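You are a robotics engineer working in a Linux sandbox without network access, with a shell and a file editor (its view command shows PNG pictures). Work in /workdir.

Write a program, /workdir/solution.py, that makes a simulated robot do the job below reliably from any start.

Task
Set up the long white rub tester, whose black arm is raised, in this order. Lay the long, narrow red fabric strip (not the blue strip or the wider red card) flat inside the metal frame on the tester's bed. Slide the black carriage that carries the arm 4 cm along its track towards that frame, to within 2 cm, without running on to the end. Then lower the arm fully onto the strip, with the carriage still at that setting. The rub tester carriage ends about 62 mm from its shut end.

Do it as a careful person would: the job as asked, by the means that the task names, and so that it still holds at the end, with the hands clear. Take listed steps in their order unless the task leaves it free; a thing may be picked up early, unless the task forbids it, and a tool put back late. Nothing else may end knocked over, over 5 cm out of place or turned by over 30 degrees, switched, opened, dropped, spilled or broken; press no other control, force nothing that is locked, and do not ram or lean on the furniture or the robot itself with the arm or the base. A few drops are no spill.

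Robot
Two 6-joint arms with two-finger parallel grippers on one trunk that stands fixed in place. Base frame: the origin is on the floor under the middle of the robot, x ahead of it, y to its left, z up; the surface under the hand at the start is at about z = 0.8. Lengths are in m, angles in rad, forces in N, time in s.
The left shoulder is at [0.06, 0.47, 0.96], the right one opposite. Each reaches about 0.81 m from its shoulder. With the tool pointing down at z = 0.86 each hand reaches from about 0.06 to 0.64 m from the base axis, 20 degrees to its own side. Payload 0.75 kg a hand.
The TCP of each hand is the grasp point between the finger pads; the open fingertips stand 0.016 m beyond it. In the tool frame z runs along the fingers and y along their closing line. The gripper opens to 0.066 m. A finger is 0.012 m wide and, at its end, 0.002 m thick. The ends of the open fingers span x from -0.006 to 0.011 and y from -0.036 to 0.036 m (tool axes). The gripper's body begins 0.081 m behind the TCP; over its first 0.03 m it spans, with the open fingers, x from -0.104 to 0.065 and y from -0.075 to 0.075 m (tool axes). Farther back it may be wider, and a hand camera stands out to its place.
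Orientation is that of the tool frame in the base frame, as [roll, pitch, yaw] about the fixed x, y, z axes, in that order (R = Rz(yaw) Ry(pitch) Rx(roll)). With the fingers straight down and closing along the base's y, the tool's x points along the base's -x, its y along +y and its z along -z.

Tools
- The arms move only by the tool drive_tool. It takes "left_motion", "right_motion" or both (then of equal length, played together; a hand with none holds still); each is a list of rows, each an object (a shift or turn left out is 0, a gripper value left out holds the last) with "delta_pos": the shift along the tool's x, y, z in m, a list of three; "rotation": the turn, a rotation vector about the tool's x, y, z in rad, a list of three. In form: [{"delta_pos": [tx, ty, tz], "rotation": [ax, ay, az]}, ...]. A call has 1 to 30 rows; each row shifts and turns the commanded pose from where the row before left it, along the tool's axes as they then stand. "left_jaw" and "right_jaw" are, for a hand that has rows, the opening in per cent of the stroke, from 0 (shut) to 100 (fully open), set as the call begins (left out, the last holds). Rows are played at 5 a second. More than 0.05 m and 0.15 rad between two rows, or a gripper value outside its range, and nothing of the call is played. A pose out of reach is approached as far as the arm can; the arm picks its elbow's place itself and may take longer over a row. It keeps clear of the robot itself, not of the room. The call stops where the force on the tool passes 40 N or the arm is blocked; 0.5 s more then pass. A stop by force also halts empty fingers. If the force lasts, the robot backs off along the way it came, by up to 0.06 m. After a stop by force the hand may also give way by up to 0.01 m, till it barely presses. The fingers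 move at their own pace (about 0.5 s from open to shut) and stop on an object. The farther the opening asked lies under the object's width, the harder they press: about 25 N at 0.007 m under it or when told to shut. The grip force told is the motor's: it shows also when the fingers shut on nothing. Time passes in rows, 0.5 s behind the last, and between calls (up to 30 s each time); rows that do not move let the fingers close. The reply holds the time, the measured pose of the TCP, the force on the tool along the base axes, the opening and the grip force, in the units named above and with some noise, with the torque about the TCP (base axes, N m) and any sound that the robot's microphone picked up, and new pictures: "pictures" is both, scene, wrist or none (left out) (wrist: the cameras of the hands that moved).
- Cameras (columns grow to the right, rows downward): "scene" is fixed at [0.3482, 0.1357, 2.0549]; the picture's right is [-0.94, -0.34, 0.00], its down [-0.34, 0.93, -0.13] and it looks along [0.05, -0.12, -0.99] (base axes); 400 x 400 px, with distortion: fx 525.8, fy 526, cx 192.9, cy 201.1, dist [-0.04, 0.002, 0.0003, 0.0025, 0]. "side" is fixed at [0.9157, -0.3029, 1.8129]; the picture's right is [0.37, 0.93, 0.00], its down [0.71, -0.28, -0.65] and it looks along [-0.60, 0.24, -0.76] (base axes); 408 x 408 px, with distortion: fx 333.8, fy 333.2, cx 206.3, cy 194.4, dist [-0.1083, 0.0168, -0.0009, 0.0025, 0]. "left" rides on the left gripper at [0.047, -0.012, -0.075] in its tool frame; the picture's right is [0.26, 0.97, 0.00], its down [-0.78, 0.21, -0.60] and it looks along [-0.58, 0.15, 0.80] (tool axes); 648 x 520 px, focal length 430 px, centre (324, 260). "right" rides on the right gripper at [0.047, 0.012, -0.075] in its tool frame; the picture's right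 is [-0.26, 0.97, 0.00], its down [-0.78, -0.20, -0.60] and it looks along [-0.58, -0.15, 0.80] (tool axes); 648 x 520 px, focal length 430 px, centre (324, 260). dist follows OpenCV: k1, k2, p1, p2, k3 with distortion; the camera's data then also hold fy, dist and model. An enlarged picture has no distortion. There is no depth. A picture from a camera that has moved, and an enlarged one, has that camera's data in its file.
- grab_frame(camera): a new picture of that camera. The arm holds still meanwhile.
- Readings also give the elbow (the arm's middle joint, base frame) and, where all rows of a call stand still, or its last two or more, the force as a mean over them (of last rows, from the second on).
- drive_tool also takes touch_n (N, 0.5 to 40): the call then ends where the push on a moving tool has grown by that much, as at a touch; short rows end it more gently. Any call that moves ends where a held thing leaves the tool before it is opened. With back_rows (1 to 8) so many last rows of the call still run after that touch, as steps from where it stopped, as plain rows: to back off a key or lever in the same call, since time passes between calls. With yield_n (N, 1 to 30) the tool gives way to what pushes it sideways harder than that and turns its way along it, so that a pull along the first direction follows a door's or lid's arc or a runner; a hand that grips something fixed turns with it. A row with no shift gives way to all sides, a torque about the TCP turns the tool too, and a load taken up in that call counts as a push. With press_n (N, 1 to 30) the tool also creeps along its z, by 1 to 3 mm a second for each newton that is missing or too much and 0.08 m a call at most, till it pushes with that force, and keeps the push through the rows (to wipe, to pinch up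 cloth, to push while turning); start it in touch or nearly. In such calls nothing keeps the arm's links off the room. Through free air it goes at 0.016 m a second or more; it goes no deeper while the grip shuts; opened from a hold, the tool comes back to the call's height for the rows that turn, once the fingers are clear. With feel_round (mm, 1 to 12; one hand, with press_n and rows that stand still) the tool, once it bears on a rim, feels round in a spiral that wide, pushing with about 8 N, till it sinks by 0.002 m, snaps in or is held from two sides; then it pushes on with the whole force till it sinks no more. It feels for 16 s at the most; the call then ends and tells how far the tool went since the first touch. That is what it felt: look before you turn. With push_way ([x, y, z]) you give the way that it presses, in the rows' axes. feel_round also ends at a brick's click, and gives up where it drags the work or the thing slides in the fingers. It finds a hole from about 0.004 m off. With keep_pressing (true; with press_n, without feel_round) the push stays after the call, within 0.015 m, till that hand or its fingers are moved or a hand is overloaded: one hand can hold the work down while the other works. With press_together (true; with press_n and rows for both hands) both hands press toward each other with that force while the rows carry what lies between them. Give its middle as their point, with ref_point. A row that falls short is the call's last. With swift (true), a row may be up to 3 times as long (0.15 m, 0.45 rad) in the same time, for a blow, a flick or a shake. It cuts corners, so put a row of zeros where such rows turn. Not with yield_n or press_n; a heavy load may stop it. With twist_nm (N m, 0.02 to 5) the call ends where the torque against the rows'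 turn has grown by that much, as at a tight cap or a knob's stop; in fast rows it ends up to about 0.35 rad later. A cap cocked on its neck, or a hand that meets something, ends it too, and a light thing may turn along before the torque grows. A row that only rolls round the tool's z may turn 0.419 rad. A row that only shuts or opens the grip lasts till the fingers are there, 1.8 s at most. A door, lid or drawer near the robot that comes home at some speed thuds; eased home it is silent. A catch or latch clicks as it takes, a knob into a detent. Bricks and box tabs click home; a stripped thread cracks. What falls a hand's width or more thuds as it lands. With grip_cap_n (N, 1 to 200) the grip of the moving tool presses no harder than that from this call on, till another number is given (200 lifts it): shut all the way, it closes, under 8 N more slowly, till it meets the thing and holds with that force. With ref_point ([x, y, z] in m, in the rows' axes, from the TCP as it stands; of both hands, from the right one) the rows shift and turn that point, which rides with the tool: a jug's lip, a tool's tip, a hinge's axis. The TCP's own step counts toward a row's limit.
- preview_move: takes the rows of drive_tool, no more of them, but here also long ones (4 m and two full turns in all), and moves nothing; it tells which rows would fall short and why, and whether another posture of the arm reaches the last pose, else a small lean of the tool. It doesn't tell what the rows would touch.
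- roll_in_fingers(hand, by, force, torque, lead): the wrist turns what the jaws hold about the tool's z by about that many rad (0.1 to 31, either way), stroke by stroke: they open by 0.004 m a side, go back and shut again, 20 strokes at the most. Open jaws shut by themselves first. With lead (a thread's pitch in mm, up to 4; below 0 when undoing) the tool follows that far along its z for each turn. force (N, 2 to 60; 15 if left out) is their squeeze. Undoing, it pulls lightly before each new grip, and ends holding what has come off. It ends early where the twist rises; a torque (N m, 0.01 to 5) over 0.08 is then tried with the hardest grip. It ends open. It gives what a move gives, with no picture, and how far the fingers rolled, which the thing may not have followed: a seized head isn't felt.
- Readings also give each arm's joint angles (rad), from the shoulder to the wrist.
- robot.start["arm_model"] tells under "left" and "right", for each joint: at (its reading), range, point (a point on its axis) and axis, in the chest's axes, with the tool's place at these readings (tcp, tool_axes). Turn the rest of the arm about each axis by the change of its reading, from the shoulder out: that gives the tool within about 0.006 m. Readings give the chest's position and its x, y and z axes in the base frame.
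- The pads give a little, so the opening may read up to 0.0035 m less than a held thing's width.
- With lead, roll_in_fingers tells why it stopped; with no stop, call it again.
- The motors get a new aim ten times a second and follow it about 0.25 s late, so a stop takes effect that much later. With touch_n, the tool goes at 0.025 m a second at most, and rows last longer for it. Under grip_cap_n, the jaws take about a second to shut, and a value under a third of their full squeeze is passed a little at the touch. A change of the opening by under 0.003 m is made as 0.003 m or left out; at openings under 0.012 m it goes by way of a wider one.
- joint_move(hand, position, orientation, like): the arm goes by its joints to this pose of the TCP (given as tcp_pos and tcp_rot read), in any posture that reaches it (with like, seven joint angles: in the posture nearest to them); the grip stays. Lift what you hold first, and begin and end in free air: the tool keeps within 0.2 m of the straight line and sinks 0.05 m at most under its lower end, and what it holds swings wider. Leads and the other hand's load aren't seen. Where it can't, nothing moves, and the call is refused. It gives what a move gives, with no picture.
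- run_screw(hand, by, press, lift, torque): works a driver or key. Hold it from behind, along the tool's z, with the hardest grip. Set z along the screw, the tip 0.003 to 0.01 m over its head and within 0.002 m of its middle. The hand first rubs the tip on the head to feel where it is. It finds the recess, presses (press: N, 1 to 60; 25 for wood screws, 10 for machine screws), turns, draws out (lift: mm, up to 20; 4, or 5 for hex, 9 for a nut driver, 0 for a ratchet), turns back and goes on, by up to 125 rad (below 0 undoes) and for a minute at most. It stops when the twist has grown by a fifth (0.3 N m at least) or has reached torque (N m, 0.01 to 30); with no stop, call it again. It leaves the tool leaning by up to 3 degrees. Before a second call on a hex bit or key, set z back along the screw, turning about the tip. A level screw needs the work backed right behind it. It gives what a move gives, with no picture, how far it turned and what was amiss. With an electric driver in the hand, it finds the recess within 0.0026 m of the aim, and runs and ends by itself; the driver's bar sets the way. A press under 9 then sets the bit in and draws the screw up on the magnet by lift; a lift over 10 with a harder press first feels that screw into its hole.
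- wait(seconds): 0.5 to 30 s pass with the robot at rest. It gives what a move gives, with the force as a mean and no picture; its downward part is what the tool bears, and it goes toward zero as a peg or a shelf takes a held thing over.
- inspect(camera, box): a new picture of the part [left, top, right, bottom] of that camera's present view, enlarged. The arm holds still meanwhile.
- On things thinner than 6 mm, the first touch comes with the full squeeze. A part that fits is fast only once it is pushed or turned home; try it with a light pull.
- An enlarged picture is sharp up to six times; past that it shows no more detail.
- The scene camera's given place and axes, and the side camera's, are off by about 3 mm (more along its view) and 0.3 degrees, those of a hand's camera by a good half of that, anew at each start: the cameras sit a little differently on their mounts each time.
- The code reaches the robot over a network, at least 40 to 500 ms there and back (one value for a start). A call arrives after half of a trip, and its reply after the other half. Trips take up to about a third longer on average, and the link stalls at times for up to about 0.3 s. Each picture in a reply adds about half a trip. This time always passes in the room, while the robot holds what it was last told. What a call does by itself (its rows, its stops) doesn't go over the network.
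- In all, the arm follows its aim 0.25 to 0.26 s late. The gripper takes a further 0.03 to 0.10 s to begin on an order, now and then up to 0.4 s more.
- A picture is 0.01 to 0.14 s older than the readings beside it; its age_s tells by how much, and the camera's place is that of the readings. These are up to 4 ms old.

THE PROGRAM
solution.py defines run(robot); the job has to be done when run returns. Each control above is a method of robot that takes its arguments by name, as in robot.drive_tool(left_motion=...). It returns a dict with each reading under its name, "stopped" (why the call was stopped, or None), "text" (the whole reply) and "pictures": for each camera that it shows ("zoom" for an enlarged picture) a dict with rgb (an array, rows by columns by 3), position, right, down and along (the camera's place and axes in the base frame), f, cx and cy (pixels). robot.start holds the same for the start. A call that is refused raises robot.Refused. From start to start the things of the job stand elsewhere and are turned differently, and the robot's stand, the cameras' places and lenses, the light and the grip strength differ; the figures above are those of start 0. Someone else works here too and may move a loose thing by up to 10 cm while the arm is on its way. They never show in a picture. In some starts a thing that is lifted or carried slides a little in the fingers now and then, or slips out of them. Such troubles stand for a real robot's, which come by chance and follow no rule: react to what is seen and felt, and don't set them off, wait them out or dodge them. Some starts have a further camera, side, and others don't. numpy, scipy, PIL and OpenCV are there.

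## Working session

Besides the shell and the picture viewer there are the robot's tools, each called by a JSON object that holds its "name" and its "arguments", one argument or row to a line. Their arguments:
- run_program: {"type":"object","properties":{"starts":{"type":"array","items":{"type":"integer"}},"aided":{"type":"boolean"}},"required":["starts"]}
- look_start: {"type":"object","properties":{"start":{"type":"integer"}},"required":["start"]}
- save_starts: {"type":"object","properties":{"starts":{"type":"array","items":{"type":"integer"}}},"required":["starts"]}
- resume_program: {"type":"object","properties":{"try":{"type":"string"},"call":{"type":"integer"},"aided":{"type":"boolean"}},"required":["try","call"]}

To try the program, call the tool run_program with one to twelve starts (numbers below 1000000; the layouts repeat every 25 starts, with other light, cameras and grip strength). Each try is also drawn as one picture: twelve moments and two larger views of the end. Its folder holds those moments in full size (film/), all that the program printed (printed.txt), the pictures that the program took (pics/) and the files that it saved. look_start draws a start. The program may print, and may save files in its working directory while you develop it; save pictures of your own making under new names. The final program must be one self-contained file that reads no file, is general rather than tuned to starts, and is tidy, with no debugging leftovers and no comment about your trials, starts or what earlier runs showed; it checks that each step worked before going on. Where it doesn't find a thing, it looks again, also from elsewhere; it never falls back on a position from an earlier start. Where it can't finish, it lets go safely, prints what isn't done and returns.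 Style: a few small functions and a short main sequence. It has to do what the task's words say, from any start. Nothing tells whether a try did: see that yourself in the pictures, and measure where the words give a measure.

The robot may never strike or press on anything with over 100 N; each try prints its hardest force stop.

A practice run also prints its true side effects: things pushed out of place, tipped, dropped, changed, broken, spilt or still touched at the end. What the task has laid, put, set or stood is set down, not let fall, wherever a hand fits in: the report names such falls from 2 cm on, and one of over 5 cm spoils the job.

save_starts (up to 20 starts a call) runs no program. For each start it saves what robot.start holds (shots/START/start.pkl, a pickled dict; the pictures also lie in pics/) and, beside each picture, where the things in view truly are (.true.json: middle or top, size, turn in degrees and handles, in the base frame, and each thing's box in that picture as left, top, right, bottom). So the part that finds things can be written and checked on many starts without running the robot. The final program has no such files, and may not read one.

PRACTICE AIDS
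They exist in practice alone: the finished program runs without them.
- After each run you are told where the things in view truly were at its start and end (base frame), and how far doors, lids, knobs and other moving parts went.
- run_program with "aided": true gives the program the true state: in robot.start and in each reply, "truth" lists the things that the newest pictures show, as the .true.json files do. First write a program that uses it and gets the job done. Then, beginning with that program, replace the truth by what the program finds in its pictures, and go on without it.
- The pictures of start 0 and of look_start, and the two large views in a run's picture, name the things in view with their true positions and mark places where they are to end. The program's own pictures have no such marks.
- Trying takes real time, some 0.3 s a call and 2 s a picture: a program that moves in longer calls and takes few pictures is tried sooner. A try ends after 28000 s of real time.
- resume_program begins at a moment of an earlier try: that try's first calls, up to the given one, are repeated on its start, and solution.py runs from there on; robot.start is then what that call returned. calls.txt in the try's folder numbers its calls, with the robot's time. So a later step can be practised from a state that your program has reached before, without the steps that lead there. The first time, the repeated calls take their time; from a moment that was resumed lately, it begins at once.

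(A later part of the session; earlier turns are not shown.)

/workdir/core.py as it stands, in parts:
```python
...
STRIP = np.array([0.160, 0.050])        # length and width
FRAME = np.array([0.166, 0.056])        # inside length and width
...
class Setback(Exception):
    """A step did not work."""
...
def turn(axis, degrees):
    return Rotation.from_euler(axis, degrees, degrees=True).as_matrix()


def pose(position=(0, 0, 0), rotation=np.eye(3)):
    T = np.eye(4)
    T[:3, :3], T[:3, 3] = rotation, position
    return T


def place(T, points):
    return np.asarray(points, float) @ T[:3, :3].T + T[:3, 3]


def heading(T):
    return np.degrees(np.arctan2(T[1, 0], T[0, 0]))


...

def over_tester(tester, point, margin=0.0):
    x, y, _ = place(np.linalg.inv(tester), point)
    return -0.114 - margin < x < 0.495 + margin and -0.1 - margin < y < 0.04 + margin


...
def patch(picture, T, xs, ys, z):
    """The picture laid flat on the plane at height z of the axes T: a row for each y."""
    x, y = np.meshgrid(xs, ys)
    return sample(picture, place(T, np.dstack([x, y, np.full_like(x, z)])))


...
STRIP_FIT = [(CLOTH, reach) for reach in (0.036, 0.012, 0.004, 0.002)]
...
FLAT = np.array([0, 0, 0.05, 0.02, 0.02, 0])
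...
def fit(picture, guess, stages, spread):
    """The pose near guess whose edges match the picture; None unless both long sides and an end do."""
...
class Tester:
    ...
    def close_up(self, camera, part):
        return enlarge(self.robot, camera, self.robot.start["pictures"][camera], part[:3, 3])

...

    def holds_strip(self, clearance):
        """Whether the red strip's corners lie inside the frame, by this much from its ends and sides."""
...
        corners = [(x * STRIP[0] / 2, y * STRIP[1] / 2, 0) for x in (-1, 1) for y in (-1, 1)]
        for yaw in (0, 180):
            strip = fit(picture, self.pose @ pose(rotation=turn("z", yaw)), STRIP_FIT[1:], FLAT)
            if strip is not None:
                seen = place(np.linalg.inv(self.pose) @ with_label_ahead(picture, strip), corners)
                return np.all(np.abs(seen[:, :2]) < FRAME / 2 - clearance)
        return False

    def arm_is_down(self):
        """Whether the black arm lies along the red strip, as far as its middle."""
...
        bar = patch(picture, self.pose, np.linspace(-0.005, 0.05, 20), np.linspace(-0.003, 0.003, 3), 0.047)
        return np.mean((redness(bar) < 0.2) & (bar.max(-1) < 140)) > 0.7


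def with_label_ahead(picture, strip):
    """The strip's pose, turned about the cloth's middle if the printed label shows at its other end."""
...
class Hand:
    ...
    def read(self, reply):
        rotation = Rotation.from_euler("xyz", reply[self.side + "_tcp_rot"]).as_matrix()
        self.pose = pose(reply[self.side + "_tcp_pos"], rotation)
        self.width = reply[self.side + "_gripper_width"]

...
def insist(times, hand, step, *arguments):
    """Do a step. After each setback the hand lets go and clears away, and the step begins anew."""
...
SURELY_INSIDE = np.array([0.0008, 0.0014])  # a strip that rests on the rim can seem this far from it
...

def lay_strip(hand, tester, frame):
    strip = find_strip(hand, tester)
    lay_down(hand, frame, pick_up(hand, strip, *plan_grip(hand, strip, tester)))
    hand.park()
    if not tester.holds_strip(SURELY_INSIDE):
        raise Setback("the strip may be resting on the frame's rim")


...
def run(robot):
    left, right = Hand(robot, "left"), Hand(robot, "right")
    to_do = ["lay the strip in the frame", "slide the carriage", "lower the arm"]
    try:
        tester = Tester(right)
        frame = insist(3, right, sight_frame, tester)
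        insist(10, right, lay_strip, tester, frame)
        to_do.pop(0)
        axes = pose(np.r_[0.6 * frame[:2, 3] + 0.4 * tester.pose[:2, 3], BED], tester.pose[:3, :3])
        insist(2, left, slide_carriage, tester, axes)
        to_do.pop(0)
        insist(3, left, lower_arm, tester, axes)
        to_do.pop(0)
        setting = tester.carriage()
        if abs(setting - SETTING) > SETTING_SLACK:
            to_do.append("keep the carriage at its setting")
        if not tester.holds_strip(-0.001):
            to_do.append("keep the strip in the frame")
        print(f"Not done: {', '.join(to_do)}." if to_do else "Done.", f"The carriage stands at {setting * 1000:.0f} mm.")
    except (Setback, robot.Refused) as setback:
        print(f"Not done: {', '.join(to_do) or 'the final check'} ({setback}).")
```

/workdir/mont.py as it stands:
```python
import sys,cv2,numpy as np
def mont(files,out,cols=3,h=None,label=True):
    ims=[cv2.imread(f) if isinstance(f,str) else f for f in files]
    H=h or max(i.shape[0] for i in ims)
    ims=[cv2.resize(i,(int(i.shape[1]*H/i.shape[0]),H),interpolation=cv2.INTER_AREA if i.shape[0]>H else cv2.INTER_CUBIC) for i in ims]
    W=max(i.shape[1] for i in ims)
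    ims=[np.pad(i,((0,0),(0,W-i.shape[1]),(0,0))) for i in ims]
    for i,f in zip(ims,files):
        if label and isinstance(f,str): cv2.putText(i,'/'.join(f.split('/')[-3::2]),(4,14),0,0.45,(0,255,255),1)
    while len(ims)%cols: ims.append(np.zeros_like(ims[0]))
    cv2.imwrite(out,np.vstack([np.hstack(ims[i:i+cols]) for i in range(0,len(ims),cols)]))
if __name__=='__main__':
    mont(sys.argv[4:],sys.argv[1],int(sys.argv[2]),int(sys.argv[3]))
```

{"name": "run_program", "arguments": {
  "starts": [12,13,17,19,20,22,23,24]
}}

```text
start 12: the program ran to its end; ended at 310 s after 218 calls; force stops 0; side effects: none; picture: runs/021_start12/film.png
truly, at the start (base frame, m): rub specimen middle [0.414, 0.06, 0.803], turned 47.0 degrees; rub tester bed top [0.55, -0.085, 0.862], turned -90.0 degrees; rub tester carriage middle [0.558, 0.321, 0.878], slid to 0.0216 (shut 0.0, open 0.102); rub tester arm middle [0.55, 0.182, 1.066], turned to 49.2 degrees (shut -1.0, open 50.0); rub specimen middle [0.37, 0.358, 0.803], turned 90.0 degrees
truly, at the end (base frame, m): rub specimen middle [0.551, -0.087, 0.865], turned 90.0 degrees; rub tester bed top [0.55, -0.085, 0.862], turned -90.0 degrees; rub tester carriage middle [0.558, 0.277, 0.878], slid to 0.0654 (shut 0.0, open 0.102); rub tester arm middle [0.55, 0.064, 0.904], turned to -0.1 degrees (shut -1.0, open 50.0); rub specimen middle [0.37, 0.358, 0.803], turned 90.0 degrees
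truly, parts that move: rub tester carriage slides from 0 (shut) to 102 (open) mm: 21.6 at the start, 21.6 to 65.6 on the way, 65.4 at the end; rub tester arm turns from -1 (shut) to 50 (open) degrees: 49.2 at the start, -0.1 to 49.5 on the way, -0.1 at the end; eyelet press ram slides from 0 (shut) to 42 (open) mm: -0 at the start, -0 to -0 on the way, -0 at the end; rub tester crank turns from 0 (shut) to 360 (open) degrees: 55.1 at the start, 55.1 to 107.7 on the way, 107.7 at the end; needle detector sense dial turns from 0 (shut) to 60 (open) degrees: 0 at the start, 0 to 0 on the way, 0 at the end; rub tester counter zero button slides from 0 (shut) to 3 (open) mm: -0 at the start, -0 to -0 on the way, -0 at the end; inspection bench second door turns from 0 (shut) to 100 (open) degrees: 0 at the start, 0 to 0 on the way, 0 at the end; needle detector power switch turns from -7 (shut) to 7 (open) degrees: -7 at the start, -7 to -7 on the way, -7 at the end
Beginning lay_strip again: the hand's camera does not find it where it was
Beginning lay_strip again: the strip may be resting on the frame's rim
Beginning lay_strip again: the strip may be resting on the frame's rim
Beginning lay_strip again: the strip may be resting on the frame's rim
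Done. The carriage stands at 65 mm.

start 13: the program ran to its end; ended at 181 s after 100 calls; force stops 0; side effects: none; picture: runs/021_start13/film.png
truly, at the start (base frame, m): rub specimen middle [0.381, -0.231, 0.803], turned -13.0 degrees; rub tester bed top [0.55, -0.135, 0.862], turned -90.0 degrees; rub tester carriage middle [0.558, 0.271, 0.878], slid to 0.0216 (shut 0.0, open 0.102); rub tester arm middle [0.55, 0.132, 1.066], turned to 49.2 degrees (shut -1.0, open 50.0)
truly, at the end (base frame, m): rub specimen middle [0.551, -0.135, 0.865], turned 90.0 degrees; rub tester bed top [0.55, -0.135, 0.862], turned -90.0 degrees; rub tester carriage middle [0.558, 0.227, 0.878], slid to 0.0657 (shut 0.0, open 0.102); rub tester arm middle [0.55, 0.013, 0.904], turned to -0.1 degrees (shut -1.0, open 50.0)
truly, parts that move: rub tester carriage slides from 0 (shut) to 102 (open) mm: 21.6 at the start, 21.6 to 66.1 on the way, 65.7 at the end; rub tester arm turns from -1 (shut) to 50 (open) degrees: 49.2 at the start, -0.1 to 49.2 on the way, -0.1 at the end; eyelet press ram slides from 0 (shut) to 42 (open) mm: -0 at the start, -0 to -0 on the way, -0 at the end; rub tester crank turns from 0 (shut) to 360 (open) degrees: 55.1 at the start, 55.1 to 108.3 on the way, 107.9 at the end; needle detector sense dial turns from 0 (shut) to 60 (open) degrees: 0 at the start, 0 to 0 on the way, 0 at the end; rub tester counter zero button slides from 0 (shut) to 3 (open) mm: -0 at the start, -0 to -0 on the way, -0 at the end; colour meter read button slides from 0 (shut) to 3 (open) mm: -0 at the start, -0 to -0 on the way, -0 at the end; colour meter power switch turns from -7 (shut) to 7 (open) degrees: -7 at the start, -7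 to -7 on the way, -7 at the end
Done. The carriage stands at 66 mm.

start 17: the program ran to its end; ended at 180 s after 100 calls; force stops 0; side effects: none; picture: runs/021_start17/film.png
truly, at the start (base frame, m): rub specimen middle [0.36, -0.093, 0.803], turned -124.0 degrees; rub tester bed top [0.55, -0.135, 0.862], turned -90.0 degrees; rub tester carriage middle [0.558, 0.271, 0.878], slid to 0.0216 (shut 0.0, open 0.102); rub tester arm middle [0.55, 0.132, 1.066], turned to 49.2 degrees (shut -1.0, open 50.0)
truly, at the end (base frame, m): rub specimen middle [0.551, -0.134, 0.865], turned -90.0 degrees; rub tester bed top [0.55, -0.135, 0.862], turned -90.0 degrees; rub tester carriage middle [0.558, 0.232, 0.878], slid to 0.0609 (shut 0.0, open 0.102); rub tester arm middle [0.55, 0.018, 0.904], turned to -0.1 degrees (shut -1.0, open 50.0)
truly, parts that move: rub tester carriage slides from 0 (shut) to 102 (open) mm: 21.6 at the start, 21.6 to 67.4 on the way, 60.9 at the end; rub tester arm turns from -1 (shut) to 50 (open) degrees: 49.2 at the start, -0.1 to 49.2 on the way, -0.1 at the end; eyelet press ram slides from 0 (shut) to 42 (open) mm: -0 at the start, -0 to -0 on the way, -0 at the end; rub tester crank turns from 0 (shut) to 360 (open) degrees: 55.1 at the start, 55.1 to 109.7 on the way, 102.7 at the end; needle detector sense dial turns from 0 (shut) to 60 (open) degrees: 0 at the start, 0 to 0 on the way, 0 at the end; rub tester counter zero button slides from 0 (shut) to 3 (open) mm: -0 at the start, -0 to -0 on the way, -0 at the end; needle detector power switch turns from -7 (shut) to 7 (open) degrees: -7 at the start, -7 to -7 on the way, -7 at the end; plating gauge power switch turns from -7 (shut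) to 7 (open) degrees: -7 at the start, -7 to -7 on the way, -7 at the end
Done. The carriage stands at 61 mm.

start 19: the program ran to its end; ended at 203 s after 138 calls; force stops 0; side effects: none; picture: runs/021_start19/film.png
truly, at the start (base frame, m): rub specimen middle [0.378, -0.187, 0.803], turned 172.0 degrees; rub tester bed top [0.55, -0.135, 0.862], turned -90.0 degrees; rub tester carriage middle [0.558, 0.271, 0.878], slid to 0.0216 (shut 0.0, open 0.102); rub tester arm middle [0.55, 0.132, 1.066], turned to 49.2 degrees (shut -1.0, open 50.0)
truly, at the end (base frame, m): rub specimen middle [0.55, -0.135, 0.865], turned -90.0 degrees; rub tester bed top [0.55, -0.135, 0.862], turned -90.0 degrees; rub tester carriage middle [0.558, 0.23, 0.878], slid to 0.0621 (shut 0.0, open 0.102); rub tester arm middle [0.55, 0.017, 0.904], turned to -0.1 degrees (shut -1.0, open 50.0)
truly, parts that move: rub tester carriage slides from 0 (shut) to 102 (open) mm: 21.6 at the start, 21.6 to 69.1 on the way, 62.1 at the end; rub tester arm turns from -1 (shut) to 50 (open) degrees: 49.2 at the start, -0.1 to 49.2 on the way, -0.1 at the end; eyelet press ram slides from 0 (shut) to 42 (open) mm: -0 at the start, -0 to -0 on the way, -0 at the end; rub tester crank turns from 0 (shut) to 360 (open) degrees: 55.1 at the start, 55.1 to 111.7 on the way, 103.7 at the end; needle detector sense dial turns from 0 (shut) to 60 (open) degrees: 0 at the start, 0 to 0 on the way, 0 at the end; rub tester counter zero button slides from 0 (shut) to 3 (open) mm: -0 at the start, -0 to -0 on the way, -0 at the end; colour meter read button slides from 0 (shut) to 3 (open) mm: -0 at the start, -0 to -0 on the way, -0 at the end; colour meter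 power switch turns from -7 (shut) to 7 (open) degrees: -7 at the start, -7 to -7 on the way, -7 at the end
Beginning lay_strip again: the hand's camera does not find it where it was
Beginning lay_strip again: stopped in row 3 (right hand): the held thing left the tool; the commanded pose is now the measured one
Done. The carriage stands at 63 mm.

start 20: the program ran to its end; ended at 313 s after 176 calls; force stops 0; side effects: none; picture: runs/021_start20/film.png
truly, at the start (base frame, m): rub specimen middle [0.367, -0.223, 0.803], turned -90.0 degrees; rub tester bed top [0.55, -0.135, 0.862], turned -90.0 degrees; rub tester carriage middle [0.558, 0.271, 0.878], slid to 0.0216 (shut 0.0, open 0.102); rub tester arm middle [0.55, 0.132, 1.066], turned to 49.2 degrees (shut -1.0, open 50.0)
truly, at the end (base frame, m): rub specimen middle [0.55, -0.133, 0.865], turned -89.0 degrees; rub tester bed top [0.55, -0.135, 0.862], turned -90.0 degrees; rub tester carriage middle [0.558, 0.23, 0.878], slid to 0.0629 (shut 0.0, open 0.102); rub tester arm middle [0.55, 0.016, 0.904], turned to -0.1 degrees (shut -1.0, open 50.0)
truly, parts that move: rub tester carriage slides from 0 (shut) to 102 (open) mm: 21.6 at the start, 21.6 to 66.5 on the way, 62.9 at the end; rub tester arm turns from -1 (shut) to 50 (open) degrees: 49.2 at the start, -0.1 to 49.2 on the way, -0.1 at the end; eyelet press ram slides from 0 (shut) to 42 (open) mm: -0 at the start, -0 to -0 on the way, -0 at the end; rub tester crank turns from 0 (shut) to 360 (open) degrees: 55.1 at the start, 55.1 to 108.6 on the way, 104.6 at the end; needle detector sense dial turns from 0 (shut) to 60 (open) degrees: 0 at the start, 0 to 0 on the way, 0 at the end; rub tester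 counter zero button slides from 0 (shut) to 3 (open) mm: -0 at the start, -0 to -0 on the way, -0 at the end; needle detector power switch turns from -7 (shut) to 7 (open) degrees: -7 at the start, -7 to -7 on the way, -7 at the end; plating gauge power switch turns from -7 (shut) to 7 (open) degrees: -7 at the start, -7 to -7 on the way, -7 at the end
Beginning lay_strip again: stopped in row 4 (right hand): the held thing left the tool; the commanded pose is now the measured one
Beginning lay_strip again: stopped in row 6 (right hand): the held thing left the tool; the commanded pose is now the measured one
Beginning lay_strip again: stopped in row 4 (right hand): the held thing left the tool; the commanded pose is now the measured one
Beginning lay_strip again: stopped in row 4 (right hand): the held thing left the tool; the commanded pose is now the measured one
Done. The carriage stands at 62 mm.

start 22: the program ran to its end; ended at 167 s after 92 calls; force stops 0; side effects: none; picture: runs/021_start22/film.png
truly, at the start (base frame, m): rub specimen middle [0.405, -0.109, 0.803], turned -50.0 degrees; rub tester bed top [0.55, -0.135, 0.862], turned -90.0 degrees; rub tester carriage middle [0.558, 0.271, 0.878], slid to 0.0216 (shut 0.0, open 0.102); rub tester arm middle [0.55, 0.132, 1.066], turned to 49.2 degrees (shut -1.0, open 50.0)
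truly, at the end (base frame, m): rub specimen middle [0.55, -0.135, 0.865], turned -90.0 degrees; rub tester bed top [0.55, -0.135, 0.862], turned -90.0 degrees; rub tester carriage middle [0.558, 0.23, 0.878], slid to 0.0625 (shut 0.0, open 0.102); rub tester arm middle [0.55, 0.016, 0.904], turned to -0.1 degrees (shut -1.0, open 50.0)
truly, parts that move: rub tester carriage slides from 0 (shut) to 102 (open) mm: 21.6 at the start, 21.6 to 62.7 on the way, 62.5 at the end; rub tester arm turns from -1 (shut) to 50 (open) degrees: 49.2 at the start, -0.1 to 49.2 on the way, -0.1 at the end; eyelet press ram slides from 0 (shut) to 42 (open) mm: -0 at the start, -0 to -0 on the way, -0 at the end; rub tester crank turns from 0 (shut) to 360 (open) degrees: 55.1 at the start, 55.1 to 104.2 on the way, 104.2 at the end; needle detector sense dial turns from 0 (shut) to 60 (open) degrees: 0 at the start, 0 to 0 on the way, 0 at the end; rub tester counter zero button slides from 0 (shut) to 3 (open) mm: -0 at the start, -0 to -0 on the way, -0 at the end; needle detector power switch turns from -7 (shut) to 7 (open) degrees: -7 at the start, -7 to -7 on the way, -7 at the end; plating gauge power switch turns from -7 (shut) to 7 (open) degrees: -7 at the start, -7 to -7 on the way, -7 at the end
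Done. The carriage stands at 62 mm.

start 23: the program ran to its end; ended at 163 s after 100 calls; force stops 0; side effects: none; picture: runs/021_start23/film.png
truly, at the start (base frame, m): rub specimen middle [0.39, -0.063, 0.803], turned -132.0 degrees; rub tester bed top [0.55, -0.135, 0.862], turned -90.0 degrees; rub tester carriage middle [0.558, 0.271, 0.878], slid to 0.0216 (shut 0.0, open 0.102); rub tester arm middle [0.55, 0.132, 1.066], turned to 49.2 degrees (shut -1.0, open 50.0)
truly, at the end (base frame, m): rub specimen middle [0.549, -0.135, 0.865], turned -89.0 degrees; rub tester bed top [0.55, -0.135, 0.862], turned -90.0 degrees; rub tester carriage middle [0.558, 0.228, 0.878], slid to 0.0641 (shut 0.0, open 0.102); rub tester arm middle [0.55, 0.015, 0.904], turned to -0.1 degrees (shut -1.0, open 50.0)
truly, parts that move: rub tester carriage slides from 0 (shut) to 102 (open) mm: 21.6 at the start, 21.6 to 64.1 on the way, 64.1 at the end; rub tester arm turns from -1 (shut) to 50 (open) degrees: 49.2 at the start, -0.1 to 49.5 on the way, -0.1 at the end; eyelet press ram slides from 0 (shut) to 42 (open) mm: -0 at the start, -0 to -0 on the way, -0 at the end; rub tester crank turns from 0 (shut) to 360 (open) degrees: 55.1 at the start, 55.1 to 106 on the way, 106 at the end; needle detector sense dial turns from 0 (shut) to 60 (open) degrees: 0 at the start, 0 to 0 on the way, 0 at the end; rub tester counter zero button slides from 0 (shut) to 3 (open) mm: -0 at the start, -0 to -0 on the way, -0 at the end; inspection bench second door turns from 0 (shut) to 100 (open) degrees: 0 at the start, 0 to 0 on the way, 0 at the end; colour meter read button slides from 0 (shut) to 3 (open) mm: -0 at the start, -0 to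 -0 on the way, -0 at the end
Done. The carriage stands at 65 mm.

start 24: the program ran to its end; ended at 190 s after 122 calls; force stops 0; side effects: none; picture: runs/021_start24/film.png
truly, at the start (base frame, m): rub specimen middle [0.423, -0.073, 0.803], turned 85.0 degrees; rub tester bed top [0.55, -0.135, 0.862], turned -90.0 degrees; rub tester carriage middle [0.558, 0.271, 0.878], slid to 0.0216 (shut 0.0, open 0.102); rub tester arm middle [0.55, 0.132, 1.066], turned to 49.2 degrees (shut -1.0, open 50.0)
truly, at the end (base frame, m): rub specimen middle [0.55, -0.135, 0.865], turned 90.0 degrees; rub tester bed top [0.55, -0.135, 0.862], turned -90.0 degrees; rub tester carriage middle [0.558, 0.228, 0.878], slid to 0.0645 (shut 0.0, open 0.102); rub tester arm middle [0.55, 0.014, 0.904], turned to -0.1 degrees (shut -1.0, open 50.0)
truly, parts that move: rub tester carriage slides from 0 (shut) to 102 (open) mm: 21.6 at the start, 21.6 to 64.6 on the way, 64.5 at the end; rub tester arm turns from -1 (shut) to 50 (open) degrees: 49.2 at the start, -0.1 to 49.2 on the way, -0.1 at the end; eyelet press ram slides from 0 (shut) to 42 (open) mm: -0 at the start, -0 to -0 on the way, -0 at the end; rub tester crank turns from 0 (shut) to 360 (open) degrees: 55.1 at the start, 55.1 to 106.5 on the way, 106.5 at the end; needle detector sense dial turns from 0 (shut) to 60 (open) degrees: 0 at the start, 0 to 0 on the way, 0 at the end; rub tester counter zero button slides from 0 (shut) to 3 (open) mm: -0 at the start, -0 to -0 on the way, -0 at the end; colour meter read button slides from 0 (shut) to 3 (open) mm: -0 at the start, -0 to -0 on the way, -0 at the end; colour meter power switch turns from -7 (shut) to 7 (open)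 degrees: -7 at the start, -7 to -7 on the way, -7 at the end
Beginning lay_strip again: stopped in row 8 (right hand): the held thing left the tool; the commanded pose is now the measured one
Done. The carriage stands at 64 mm.
```

```bash
cd /workdir && grep -n "left the tool" -B7 -A6 runs/021_start20/notes.txt | cut -c1-190 | head -70; grep -n "left the tool" -B4 -A6 runs/021_start24/notes.txt | cut -c1-220;  grep -n "left the tool" -B4 -A6 runs/021_start19/notes.txt | cut -c1-220
```

```text
18-   fit pick_up OK 17 at [ 377.5 -221.5  809.2] -94.3 moved [ 4.1 -6.7  0.5] [-0.4  0.1 -0.8]
19-21 r close_in 450 t 34.0 [ 376. -233.  841.] miss [ 0.6 -1.   0.7] [-0.3 -0.   0.2] F [-8. -5.  4.] w 65.9 
20-   fit pick_up OK 17 at [ 376.7 -224.3  807.1] -94.5 moved [ 1.1 -1.3 -0.1] [-0.3  0.3 -0.3]
21-23 r pick_up 489 t 36.1 [ 377. -231.  832.] miss [-0.3  0.7  0.5] [ 0.1  0.1 -0.1] F [-8. -4.  5.] w 65.9 
22-24 r pick_up 490 t 37.7 [ 376. -231.  822.] miss [0.6 0.2 4.3] [ 0.3 -0.2  0.1] F [-8. -8. 15.] w 65.9 
23-25 r pick_up 492 t 39.3 [ 377. -227.  822.] miss [-0.2 -2.1  4.1] [ 0.  0. -0.] F [-7. -8. 14.] w 49.1 
24-26 r rise 395 t 40.9 [ 377. -227.  847.] miss [ -4.4  -4.6 -13. ] [-1.4  1.7  0.1] F [ -1.   1. -11.] w 49.1 
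25:27 r rise 395 t 43.1 [ 377. -227.  864.] miss [ -4.   -2.9 -11.1] [-1.2  1.4  0.2] F [-0.  1.  2.] w 0.0 stopped in row 4 (right hand): the held thing left the tool; the commanded pose is
26-28 r let_go 406 t 44.9 [ 373. -230.  853.] miss [-0.5 -0.9 -0.6] [-0.2  0.2 -0.3] F [ 0.  1. -1.] w 65.5 
27-29 r rise 395 t 47.9 [ 373. -230.  983.] miss [ -0.4  -2.  -11.3] [-0.6  1.6 -0.3] F [-0.  1. -8.] w 65.5 
28-30 r rise 395 t 49.3 [ 373. -230.  993.] miss [  0.   -2.1 -10.9] [-0.6  1.6 -0.2] F [ 1.  1. -8.] w 65.5 
29-31 r park 400 t 53.6 [ 300. -470. 1158.] miss [-2.3 -0.6 -2.3] [0.3 0.2 0.2] F [ -7.   0. -10.] w 65.5 
30-   fit find_strip OK 24 at [ 360.9 -204.1  800. ] 90.4 moved [-0.1  0.9  0. ] [0.  0.  0.4]
31-34 r pick_up 485 t 58.8 [ 362. -316.  999.] miss [-0.1 -2.   4.2] [ 0.1 -0.3 -0.4] F [-1. -1.  5.] w 65.5 
--
37-   fit pick_up OK 17 at [ 373.3 -229.5  806.6] -94.6 moved [ 1.  -2.1 -0.5] [-0.3  0.3 -0.3]
38-41 r pick_up 489 t 67.5 [ 373. -236.  832.] miss [ 0.2  0.8 -0.3] [ 0.1  0.2 -0.1] F [-9. -5.  4.] w 65.5 
39-42 r pick_up 490 t 69.0 [ 373. -236.  822.] miss [2.4 0.7 4.7] [ 0.1 -0.5  0.4] F [-5. -6. 15.] w 65.9 
40-43 r pick_up 492 t 70.6 [ 374. -233.  820.] miss [ 0.3 -0.5  6.6] [ 0.5 -0.3 -0.2] F [-3. -4. 12.] w 49.1 
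41-44 r rise 395 t 72.2 [ 374. -233.  845.] miss [ -4.6  -3.5 -12.3] [-1.1  1.3 -0.2] F [  0.   1. -11.] w 49.1 
42-45 r rise 395 t 73.8 [ 374. -233.  864.] miss [ -3.7  -3.3 -12.5] [-1.1  1.4 -0.3] F [ -1.  -0. -11.] w 49.1 
43-   fit held_strip OK 17 at [ 369.  -232.9  831.7] -95.2 moved [ 1.5 -0.8  0.8] [ 0.4 -0.3 -0.1]
44:47 r rise 395 t 76.7 [ 374. -233.  934.] miss [ -2.   -2.4 -11.4] [-0.7  1.1  0.1] F [2. 1. 1.] w 0.0 stopped in row 6 (right hand): the held thing left the tool; the commanded pose is no
45-48 r let_go 406 t 78.5 [ 372. -235.  923.] miss [0.5 0.1 0. ] [-0.  -0.1 -0.1] F [3. 1. 2.] w 65.5 
46-49 r rise 395 t 80.5 [ 372. -235.  982.] miss [-0.5 -0.6 -9.7] [-0.4  1.2 -0.4] F [ 1.  0. -8.] w 65.5 
47-50 r park 400 t 84.7 [ 300. -470. 1158.] miss [-3.   0.2 -0.3] [ 0.6 -0.2 -0.1] F [ -6.   1. -11.] w 65.5 
48-   fit find_strip OK 24 at [ 360.9 -212.   800. ] 89.3 moved [0.3 1.1 0. ] [0.  0.  0.3]
49-53 r pick_up 485 t 89.8 [ 360. -324.  999.] miss [-1.  -1.5  3.9] [-0.1 -0.4 -0.6] F [-1. -2.  5.] w 65.5 
50-54 r close_in 450 t 92.1 [ 360. -324.  907.] miss [1.9 1.7 1.5] [ 0.2 -0.3  0.1] F [ 1. -1.  6.] w 65.5 
--
55-   fit pick_up OK 17 at [ 373.2 -237.3  806.7] -95.7 moved [ 1.6 -1.9 -0. ] [-0.2  0.3 -0.3]
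56-60 r pick_up 489 t 98.5 [ 373. -244.  832.] miss [0.2 0.2 0.4] [-0.  -0.1 -0.1] F [-10.  -4.   4.] w 65.5 
57-61 r pick_up 490 t 100.1 [ 373. -244.  822.] miss [1.8 0.8 4.4] [ 0.2 -0.7  0.5] F [-5. -9. 16.] w 65.9 
58-62 r pick_up 492 t 101.7 [ 374. -242.  819.] miss [-0.6  0.8  7.7] [ 0.5 -0.2 -0.2] F [-6. -5. 14.] w 49.1 
59-63 r rise 395 t 103.4 [ 374. -242.  844.] miss [-4.8 -1.9 -9.1] [-0.7  1.6 -0.3] F [ -1.   1. -10.] w 49.1 
60-64 r rise 395 t 105.0 [ 374. -242.  860.] miss [ -3.8  -2.2 -10.7] [-0.7  1.6 -0.4] F [ -0.   0. -10.] w 49.1 
61-   fit held_strip OK 17 at [ 368.7 -240.7  830.1] -96.6 moved [ 0.4 -0.4  0.4] [-0.1 -0.5 -0.1]
62:66 r rise 395 t 107.7 [ 374. -242.  933.] miss [ -2.7   0.2 -30.7] [-0.3  1.3  0.1] F [1. 1. 2.] w 0.0 stopped in row 4 (right hand): the held thing left the tool; the commanded pose is n
63-67 r let_go 406 t 109.5 [ 372. -242.  902.] miss [ 0.  -0.4 -0.5] [-0.1  0.  -0.1] F [4. 1. 3.] w 65.9 
64-68 r rise 395 t 111.9 [ 372. -242.  982.] miss [ -0.8  -1.3 -11.1] [-0.5  1.3 -0.3] F [ 1.  0. -9.] w 65.9 
65-69 r rise 395 t 113.2 [ 372. -242.  993.] miss [ -1.2  -1.3 -10.8] [-0.4  1.2 -0.3] F [ 1.  1. -8.] w 65.9 
66-70 r park 400 t 117.5 [ 300. -470. 1158.] miss [-3.2  0.2 -1.4] [ 0.7  0.  -0.1] F [ -6.   0. -11.] w 65.9 
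67-   fit find_strip OK 24 at [ 358.2 -216.1  800. ] 88.3 moved [0.7 0.9 0. ] [ 0.   0.  -0.1]
68-73 r pick_up 485 t 122.6 [ 355. -328.  999.] miss [-0.6 -2.   3.5] [ 0.2 -0.7 -0.6] F [ 0. -1.  6.] w 65.9 
--
71-76 r close_in 450 t 127.3 [ 364. -268.  868.] miss [-1.3 -0.8 -1.6] [ 0.1  0.3 -0.2] F [-6. -3.  4.] w 65.9 
72-   fit pick_up OK 17 at [ 371.  -238.   808.6] -96.4 moved [ 4.1 -6.6  0.1] [-0.5  0.3 -0.8]
73-78 r close_in 450 t 129.3 [ 368. -249.  841.] miss [-1.5 -0.4  0.5] [-0.1 -0.   0.1] F [-10.  -5.   4.] w 65.9 
74-   fit pick_up OK 17 at [ 370.  -241.6  806.5] -96.7 moved [ 1.  -2.1 -0.2] [-0.3  0.3 -0.2]
75-80 r pick_up 489 t 131.4 [ 370. -248.  832.] miss [ 0.  -0.1  0.3] [-0.1  0.1 -0.2] F [-8. -5.  4.] w 65.9 
76-81 r pick_up 490 t 133.0 [ 369. -248.  822.] miss [1.8 0.7 4.6] [ 0.3 -0.4  0.3] F [ -9. -10.  20.] w 65.9 
77-82 r pick_up 492 t 134.6 [ 371. -246.  819.] miss [-0.9  0.1  6.6] [ 0.5 -0.1 -0.4] F [-12. -10.  17.] w 49.1 
78:83 r rise 395 t 136.8 [ 371. -246.  844.] miss [ -5.3  -3.  -11. ] [-0.9  1.3 -0.3] F [ 2. -0. -1.] w 0.0 stopped in row 4 (right hand): the held thing left the tool; the commanded pose i
79-84 r let_go 406 t 138.6 [ 366. -249.  834.] miss [0.3 1.  0.8] [ 0.3 -0.2  0.2] F [3. 1. 0.] w 65.5 
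80-85 r rise 395 t 141.8 [ 366. -249.  981.] miss [-1.  -0.7 -9.5] [-0.4  1.3  0.1] F [ 1.  1. -9.] w 65.5 
81-86 r rise 395 t 143.2 [ 366. -249.  991.] miss [-0.5 -0.5 -9.5] [-0.5  1.2  0. ] F [ 2.  1. -9.] w 65.5 
82-87 r park 400 t 147.3 [ 300. -470. 1158.] miss [-2.5  0.1  0.1] [ 0.6 -0.4  0.2] F [-7.  2. -9.] w 65.5 
83-   fit find_strip OK 24 at [ 353.3 -219.7  800. ] 87.8 moved [0.6 0.6 0. ] [ 0.   0.  -0.3]
84-90 r pick_up 485 t 152.4 [ 349. -332.  999.] miss [ 0.3 -1.   4.7] [ 0.3 -0.5 -0.3] F [ 1. -1.  7.] w 65.5 
23-25 r pick_up 492 t 33.3 [426. -70. 821.] miss [ 0.3 -3.3  0.3] [-0.7 -0.   0.3] F [-8. -6.  7.] w 49.3 
24-26 r rise 395 t 34.8 [426. -70. 846.] miss [ -3.2  -6.4 -23.3] [-2.   1.6  0.1] F [-1. -0. -9.] w 49.3 
25-27 r rise 395 t 36.2 [426. -70. 869.] miss [ -4.1  -7.2 -25.9] [-2.4  2.   0.3] F [ -1.  -1. -11.] w 49.3 
26-   fit held_strip OK 15 at [421.  -74.3 821. ] 83.6 moved [ 0.7 -0.  -3.8] [ 1.5 -0.1 -0.2]
27:29 r rise 395 t 39.3 [426. -70. 948.] miss [ -0.8  -4.  -21.7] [-2.1  1.8 -0.2] F [-2. -1.  0.] w 0.0 stopped in row 8 (right hand): the held thing left the tool; the commanded pose is now the measured one
28-30 r let_go 406 t 40.9 [425. -74. 926.] miss [ 0.3  0.3 -0.3] [ 0.2 -0.2 -0. ] F [-1.  1.  0.] w 65.6 
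29-31 r rise 395 t 42.8 [425. -74. 982.] miss [ -0.9   0.  -17.3] [-0.9  1.3  0.1] F [-1. -1. -9.] w 65.6 
30-32 r rise 395 t 44.3 [425. -74. 999.] miss [ -1.   -0.1 -18.6] [-1.   1.4  0.2] F [-0. -1. -9.] w 65.6 
31-33 r park 400 t 48.1 [ 300. -470. 1158.] miss [-1.  -1.1 -6.7] [1.2 0.8 0.3] F [ 2.  1. -9.] w 65.6 
32-   fit find_strip OK 24 at [426.7 -73.5 800. ] 83.4 moved [0.9 0.7 0. ] [ 0.   0.  -0.2]
33-36 r pick_up 485 t 52.4 [ 416. -165.  999.] miss [-3.8 -4.8  4.7] [-0.  -0.3 -0.1] F [-13.  -8.  -3.] w 65.6 
39-42 r lay_down 507 t 56.7 [ 548. -139.  916.] miss [3.6 1.  5. ] [-0.2 -0.4 -0.1] F [1. 0. 4.] w 49.1 
40-   fit held_strip OK 17 at [ 552.6 -138.3  901.8] -89.2 moved [-0.2 -2.5  0.2] [ 0.  -0.2  0. ]
41-44 r lay_down 507 t 58.4 [ 549. -137.  901.] miss [ 0.7 -0.2  0.6] [ 0.2 -0.   0.2] F [2. 1. 4.] w 49.1 
42-   fit held_strip OK 17 at [ 550.3 -137.   882.3] -88.9 moved [0.3 0.1 0.2] [-0.  0.  0.]
43:46 r lay_down 507 t 60.1 [ 548. -137.  892.] miss [ 0.3 -0.4 -1.2] [-0.2 -0.   0. ] F [2. 0. 0.] w 0.0 stopped in row 3 (right hand): the held thing left the tool; the commanded pose is now the measured one
44-47 r let_go 406 t 61.6 [ 549. -137.  890.] miss [-0.5  0.2  0.8] [0.1 0.3 0.1] F [-12.  -6.  -2.] w 65.6 
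45-48 r rise 395 t 64.0 [ 549. -137.  981.] miss [ -1.4   0.1 -16.7] [-0.4  1.7  0.1] F [-4. -2. -9.] w 65.6 
46-49 r rise 395 t 65.4 [ 549. -137.  999.] miss [-0.7  0.3 -6.2] [-0.   0.9  0.2] F [-16.  -7.  -8.] w 65.6 
47-50 r park 400 t 69.3 [ 300. -470. 1158.] miss [-1.   0.  -5.9] [ 1.1  0.5 -0. ] F [ 3.  0. -7.] w 65.6 
48-   fit find_strip OK 22 at [ 544.  -116.4  862. ] 90.7 moved [0.  1.6 0. ] [0.  0.  0.7]
49-53 r pick_up 485 t 73.5 [ 545. -229.  999.] miss [-1.7 -2.1  6. ] [ 0.3 -0.4 -0.4] F [-23.  -7.  -6.] w 65.6 
```

View /workdir/runs/021_start12/film.png

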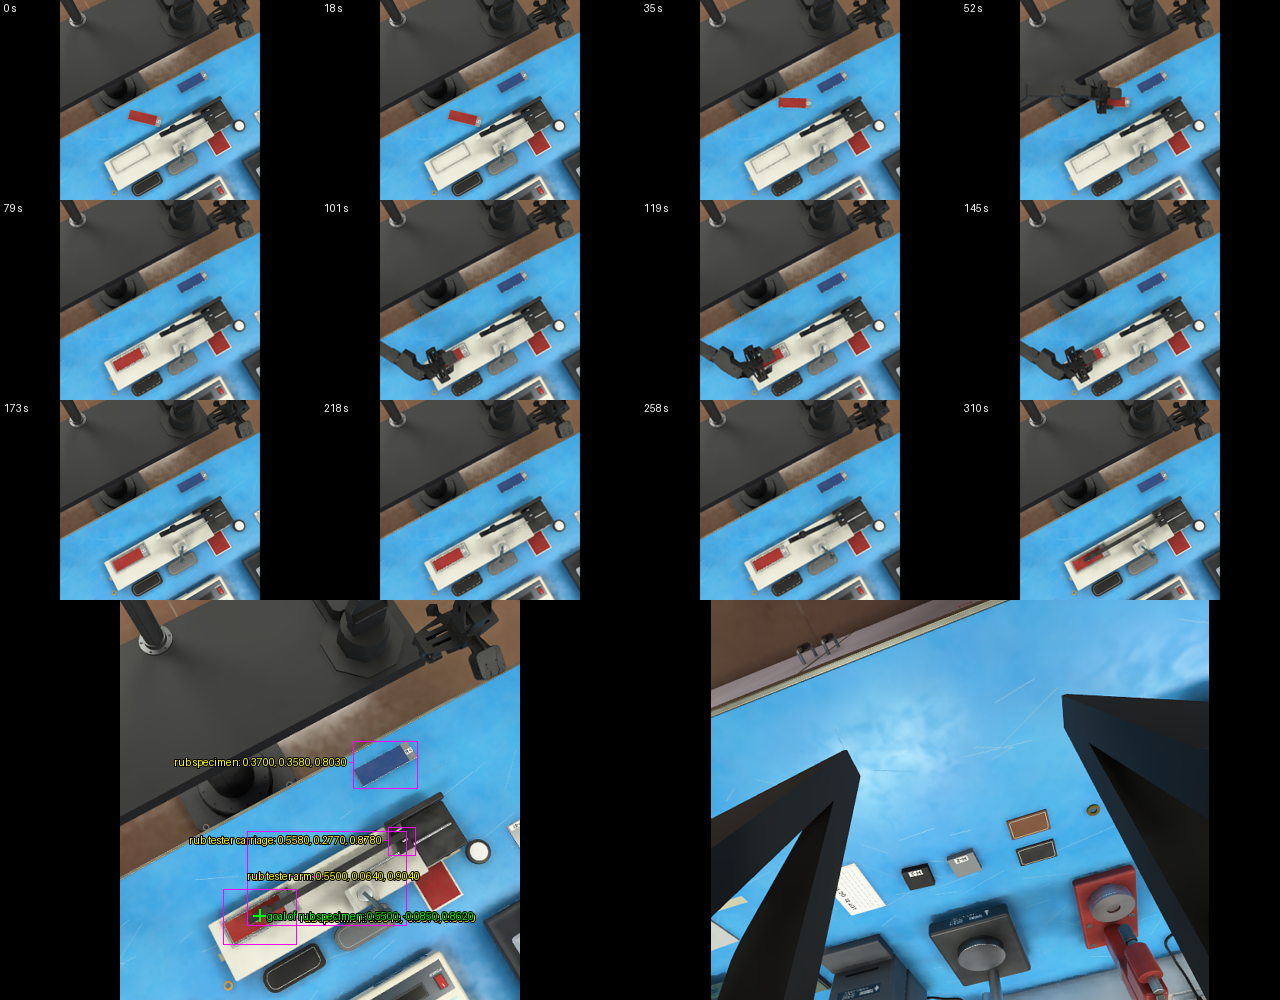

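```bash
cd /workdir && grep -n "sight_frame\|holds_strip\|lay_down 509\|lay_down 51[0-4]" runs/021_start12/notes.txt | cut -c1-170 | head -50; cat place_err.py; cat > v_hold.py <<'E'
import pickle,sys,numpy as np,core as C,cv2
from mont import mont
np.set_printoptions(precision=1,suppress=True,linewidth=200)
ims=[]
for r in sys.argv[1:]:
    F=[l for l in pickle.load(open(f'runs/{r}/log.pkl','rb')) if l[0]=='fit']; T=F[0][3]
    for f in F:
        if f[4]=='holds_strip' and not np.allclose(f[2],f[3]):
            U=np.linalg.inv(T)@f[3]; print(r,U[:2,3]*1000,round(C.heading(U),1))
            ims.append(np.uint8(np.nan_to_num(C.patch(f[1],T,np.arange(-.1,.1,.0003),np.arange(-.042,.042,.0003),.003)))[...,::-1].copy())
mont(ims,'v/a.png',2,280)
E
python3 v_hold.py 021_start12
```

```text
3:4 r sight_frame 462 t 5.0 [ 550. -237. 1019.] miss [ 0.8 -2.9 -0.6] [-0.7 -0.2 -0.7] F [-22.  -6.  -6.] w 66.1 
5:   fit sight_frame OK 24 at [543.5 -90.8 841.4] 94.9 moved [ -6.9  -6.  -20.6] [-4.2 -3.5  5.2]
7:   fit sight_frame OK 19 at [551.1 -89.1 853.7] 95.0 moved [ 1.  -3.5  3.4] [ 0.1 -0.5  0.2]
9:   fit sight_frame OK 19 at [551.3 -87.1 855.1] 95.2 moved [ 0.2 -0.1 -0.2] [ 0.2 -0.1  0.2]
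47:50 r lay_down 509 t 65.7 [548. -88. 873.] miss [0.3 0.6 4.3] [ 0.2 -0.2  0.2] F [-1. -1.  6.] w 49.0 
48:51 r lay_down 510 t 66.9 [548. -87. 874.] miss [ 0.8 -0.3  3.5] [ 0.  -0.5  0.1] F [-1. -1.  7.] w 54.9 
49:52 r lay_down 512 t 68.3 [548. -87. 874.] miss [ 0.5 -0.2  2.2] [-0.2  0.1  0.1] F [-21. -12.   3.] w 66.1 
50:53 r lay_down 513 t 71.3 [548. -87. 919.] miss [ -0.8  -1.7 -18.4] [-1.3  1.4  0.3] F [-11.  -6.  -5.] w 66.1 
51:54 r lay_down 514 t 72.4 [548. -87. 919.] miss [ -0.7  -1.7 -17.9] [-1.3  1.3  0.3] F [-8. -5. -4.] w 66.1 
54:   fit holds_strip OK 24 at [552.7 -85.9 862. ] 89.9 moved [ 2.3 -1.1  0. ] [ 0.  0. -0.]
82:86 r lay_down 509 t 113.8 [547. -90. 876.] miss [ 0.9 -0.3  1.8] [-0.  -0.2 -0.1] F [8. 5. 7.] w 49.0 
83:87 r lay_down 510 t 115.0 [546. -89. 877.] miss [ 2.6 -1.8  0.2] [-0.3 -0.1 -0.2] F [-19. -11.  -1.] w 54.9 
84:88 r lay_down 512 t 116.4 [546. -89. 877.] miss [ 6.7 -2.6  1.6] [-0.1 -0.7 -0.9] F [ 1. -0.  2.] w 65.1 
85:89 r lay_down 513 t 119.3 [546. -89. 922.] miss [ -0.   -4.3 -24.5] [-1.8  1.6 -0.1] F [-4. -3. -6.] w 66.1 
86:90 r lay_down 514 t 120.5 [546. -89. 922.] miss [ -0.   -4.4 -23.9] [-1.7  1.6 -0.1] F [-2. -2. -6.] w 66.1 
89:   fit holds_strip OK 24 at [552.3 -86.8 862. ] 89.5 moved [ 2.  -2.1  0. ] [ 0.   0.  -0.4]
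117:122 r lay_down 509 t 156.7 [547. -89. 877.] miss [ 1.6 -0.3  4.6] [ 0.2 -0.5  0. ] F [-8. -4.  2.] w 49.0 
118:123 r lay_down 510 t 158.2 [548. -88. 882.] miss [ 0.6 -1.2 -1.3] [-0.3 -0.   0. ] F [-6. -3.  2.] w 54.9 
119:124 r lay_down 512 t 159.6 [548. -88. 882.] miss [ 0.7 -1.3 -1.7] [-0.3 -0.   0.1] F [1. 1. 4.] w 66.1 
120:125 r lay_down 513 t 162.6 [548. -88. 927.] miss [  0.4  -1.8 -14.6] [-1.1  1.  -0.2] F [-12.  -8.  -6.] w 66.1 
121:126 r lay_down 514 t 163.8 [548. -88. 927.] miss [  0.5  -1.7 -14.3] [-1.1  1.  -0.2] F [-11.  -7.  -4.] w 66.1 
124:   fit holds_strip OK 24 at [552.3 -86.1 862. ] 89.7 moved [ 1.9 -1.4  0. ] [ 0.   0.  -0.1]
152:158 r lay_down 509 t 205.0 [547. -89. 877.] miss [ 0.3 -0.   1.2] [-0.3 -0.   0. ] F [-24. -14.  -1.] w 49.0 
153:159 r lay_down 510 t 206.4 [548. -88. 880.] miss [ 1.1 -1.4 -1.6] [-0.7  0.1 -0.1] F [-7. -4.  1.] w 54.9 
154:160 r lay_down 512 t 207.8 [548. -88. 880.] miss [ 0.8 -1.  -1.7] [-0.5  0.3 -0.1] F [-2. -1.  3.] w 66.1 
155:161 r lay_down 513 t 210.7 [548. -88. 925.] miss [ -0.6  -2.3 -19.7] [-1.4  1.5  0. ] F [-6. -2. -6.] w 66.1 
156:162 r lay_down 514 t 211.9 [548. -88. 925.] miss [ -0.4  -2.3 -19.2] [-1.4  1.4  0.1] F [-4. -3. -5.] w 66.1 
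159:   fit holds_strip OK 24 at [551.3 -86.4 862. ] 89.6 moved [ 0.9 -1.6  0. ] [ 0.   0.  -0.3]
210:   fit holds_strip OK 23 at [551.4 -85.8 862. ] 89.6 moved [ 1.  -1.1  0. ] [ 0.   0.  -0.3]
import sys,glob,pickle,numpy as np,core as C
np.set_printoptions(precision=1,suppress=True,linewidth=200)
def things(r):
    t=r.get('truth') or []
    return t['things'] if isinstance(t,dict) else t
for d in sorted(sum((glob.glob("runs/"+a+"*") for a in sys.argv[1:]),[])) if __name__=="__main__" else []:
    L=pickle.load(open(d+'/log.pkl','rb')); frame=None; last=None; tr=None; bed=None; w=[]
    for l in L:
        if l[0]=='fit':
            if l[4]=='sight_frame': frame=l[3]
            if l[4]=='__init__': tester=l[3]
            if l[4]=='held_strip': last=(l[3],tr,tcp); w=[]
            if l[4]=='holds_strip' and last is not None and len(C.trace(l[1],l[3],C.CLOTH,0.002))>18:
                e=np.linalg.inv(frame)@last[0]; f=np.linalg.inv(tester)@l[3]
                rel=lambda t: np.array([t['centre'][1]-bed[1],bed[0]-t['centre'][0],t['centre'][2]-0.865])*1000 if t else None
                print(d[5:],'flip',int(e[0,0]<0),'est',e[:3,3]*1000,'true',rel(last[1]),last[1] and last[1]['tilt'],'hand then',[np.round(frame[:3,:3].T@(p-last[2])*1000,1) for p,_ in w[:2]],'w',[x for _,x in w[1:2]],'after',rel(tr),tr and tr['tilt'],'seen',f[:2,3]*1000)
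                last=None
        elif l[0]!='note':
            r=l[2]; T=things(r)
            if 'right_tcp_pos' in r: tcp=np.array(r['right_tcp_pos'])
            if l[0]=='drive_tool': w.append((tcp,r['right_gripper_width']))
            for t in T:
                if t['name']=='rub tester bed': bed=t['top']
            S=[t for t in T if t['name']=='rub specimen']
            if S and l[0]!='drive_tool': tr=min(S,key=lambda t:np.hypot(t['centre'][0]-.55,t['centre'][1]+.135))
021_start12 [-1.1 -2.3] -0.0
021_start12 [-2.1 -2. ] -0.4
021_start12 [-1.4 -1.9] -0.1
021_start12 [-1.6 -0.9] -0.3
021_start12 [-1.1 -1. ] -0.3
```

View /workdir/v/a.png

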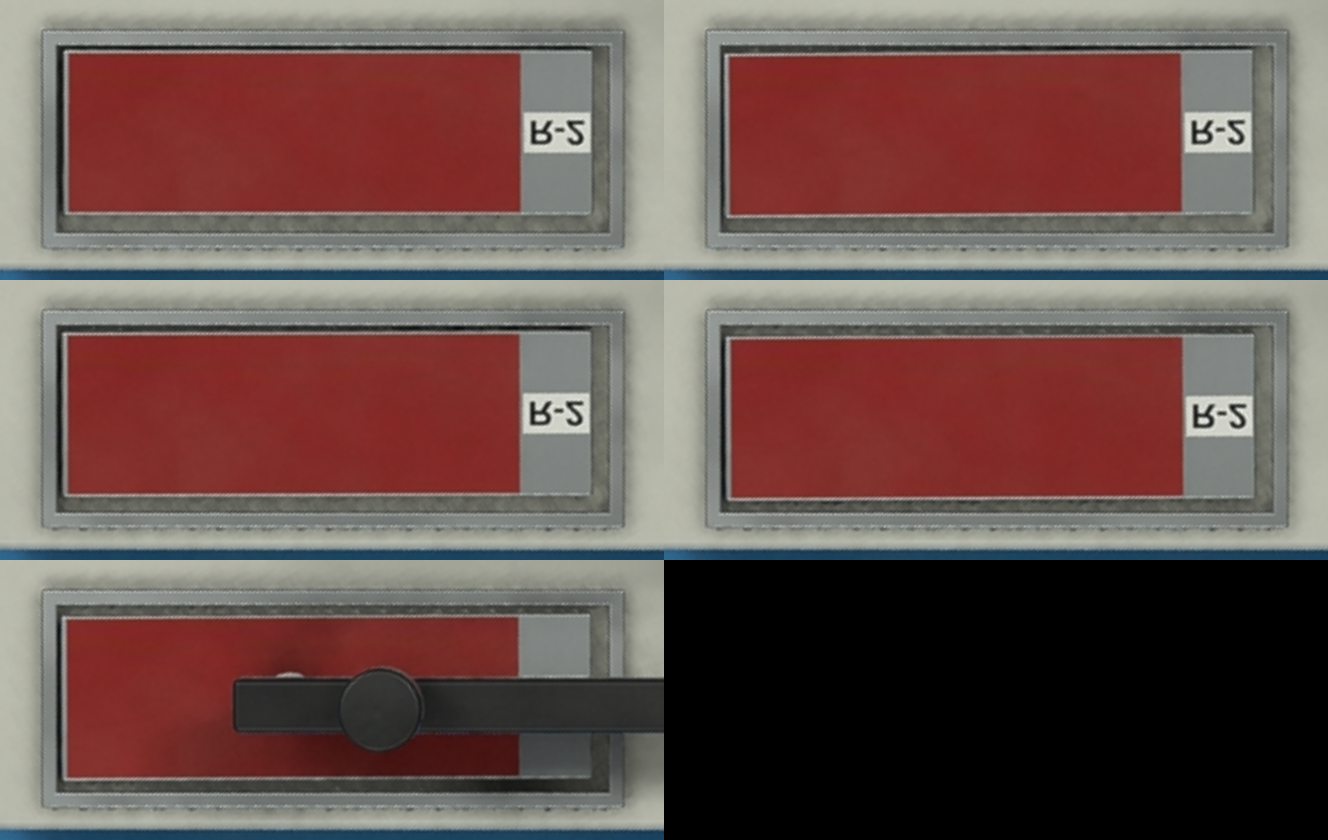

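```bash
cd /workdir && python3 - <<'E'
s=open('core.py').read()
def rep(a,b,n=1):
    global s
    assert s.count(a)==n,(a,s.count(a))
    s=s.replace(a,b)
a=s.index('    def holds_strip'); b=s.index('    def arm_is_down')
s=s[:a]+'''    def laid_strip(self):
        """The pose, in tester axes, of the red strip where it lies at the frame."""
        picture = self.close_up(self.camera, self.pose)
        for yaw in (0, 180):
            strip = fit(picture, self.pose @ pose(rotation=turn("z", yaw)), STRIP_FIT[1:], FLAT)
            if strip is not None:
                return np.linalg.inv(self.pose) @ with_label_ahead(picture, strip)
        raise Setback("the strip is not at the frame")

'''+s[b:]
rep('''def over_tester(''','''def inside_frame(strip, clearance):
    """Whether a strip, given in tester axes, keeps this far from the frame's ends and sides."""
    corners = place(strip, [(x * STRIP[0] / 2, y * STRIP[1] / 2, 0) for x, y in product((-1, 1), repeat=2)])
    return np.all(np.abs(corners[:, :2]) < FRAME / 2 - clearance)


def over_tester(''')
rep('''def lay_strip(hand, tester, frame):
    strip =''','''def lay_strip(hand, tester, frame):
    """Bring the strip into the frame. If it ends off the middle, the frame's pose is corrected for the next go."""
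    strip =''')
rep('''    if not tester.holds_strip(SURELY_INSIDE):
''','''    laid = tester.laid_strip()
    if not inside_frame(laid, SURELY_INSIDE):
        twist = np.clip((heading(laid) + 90) % 180 - 90, -1.5, 1.5)
        frame[:] = frame @ pose(-0.7 * np.clip(laid[:3, 3], -0.003, 0.003), turn("z", -0.7 * twist))
''')
rep("if not tester.holds_strip(-0.001):","if not inside_frame(tester.laid_strip(), -0.001):")
rep("insist(10, right, lay_strip","insist(16, right, lay_strip")
open('core.py','w').write(s)
E
sed -i "s/'holds_strip'/'laid_strip'/" v_hold.py; cat core.py devtail.py > solution.py; python3 -c "import core"
```

```text
(no output)
```

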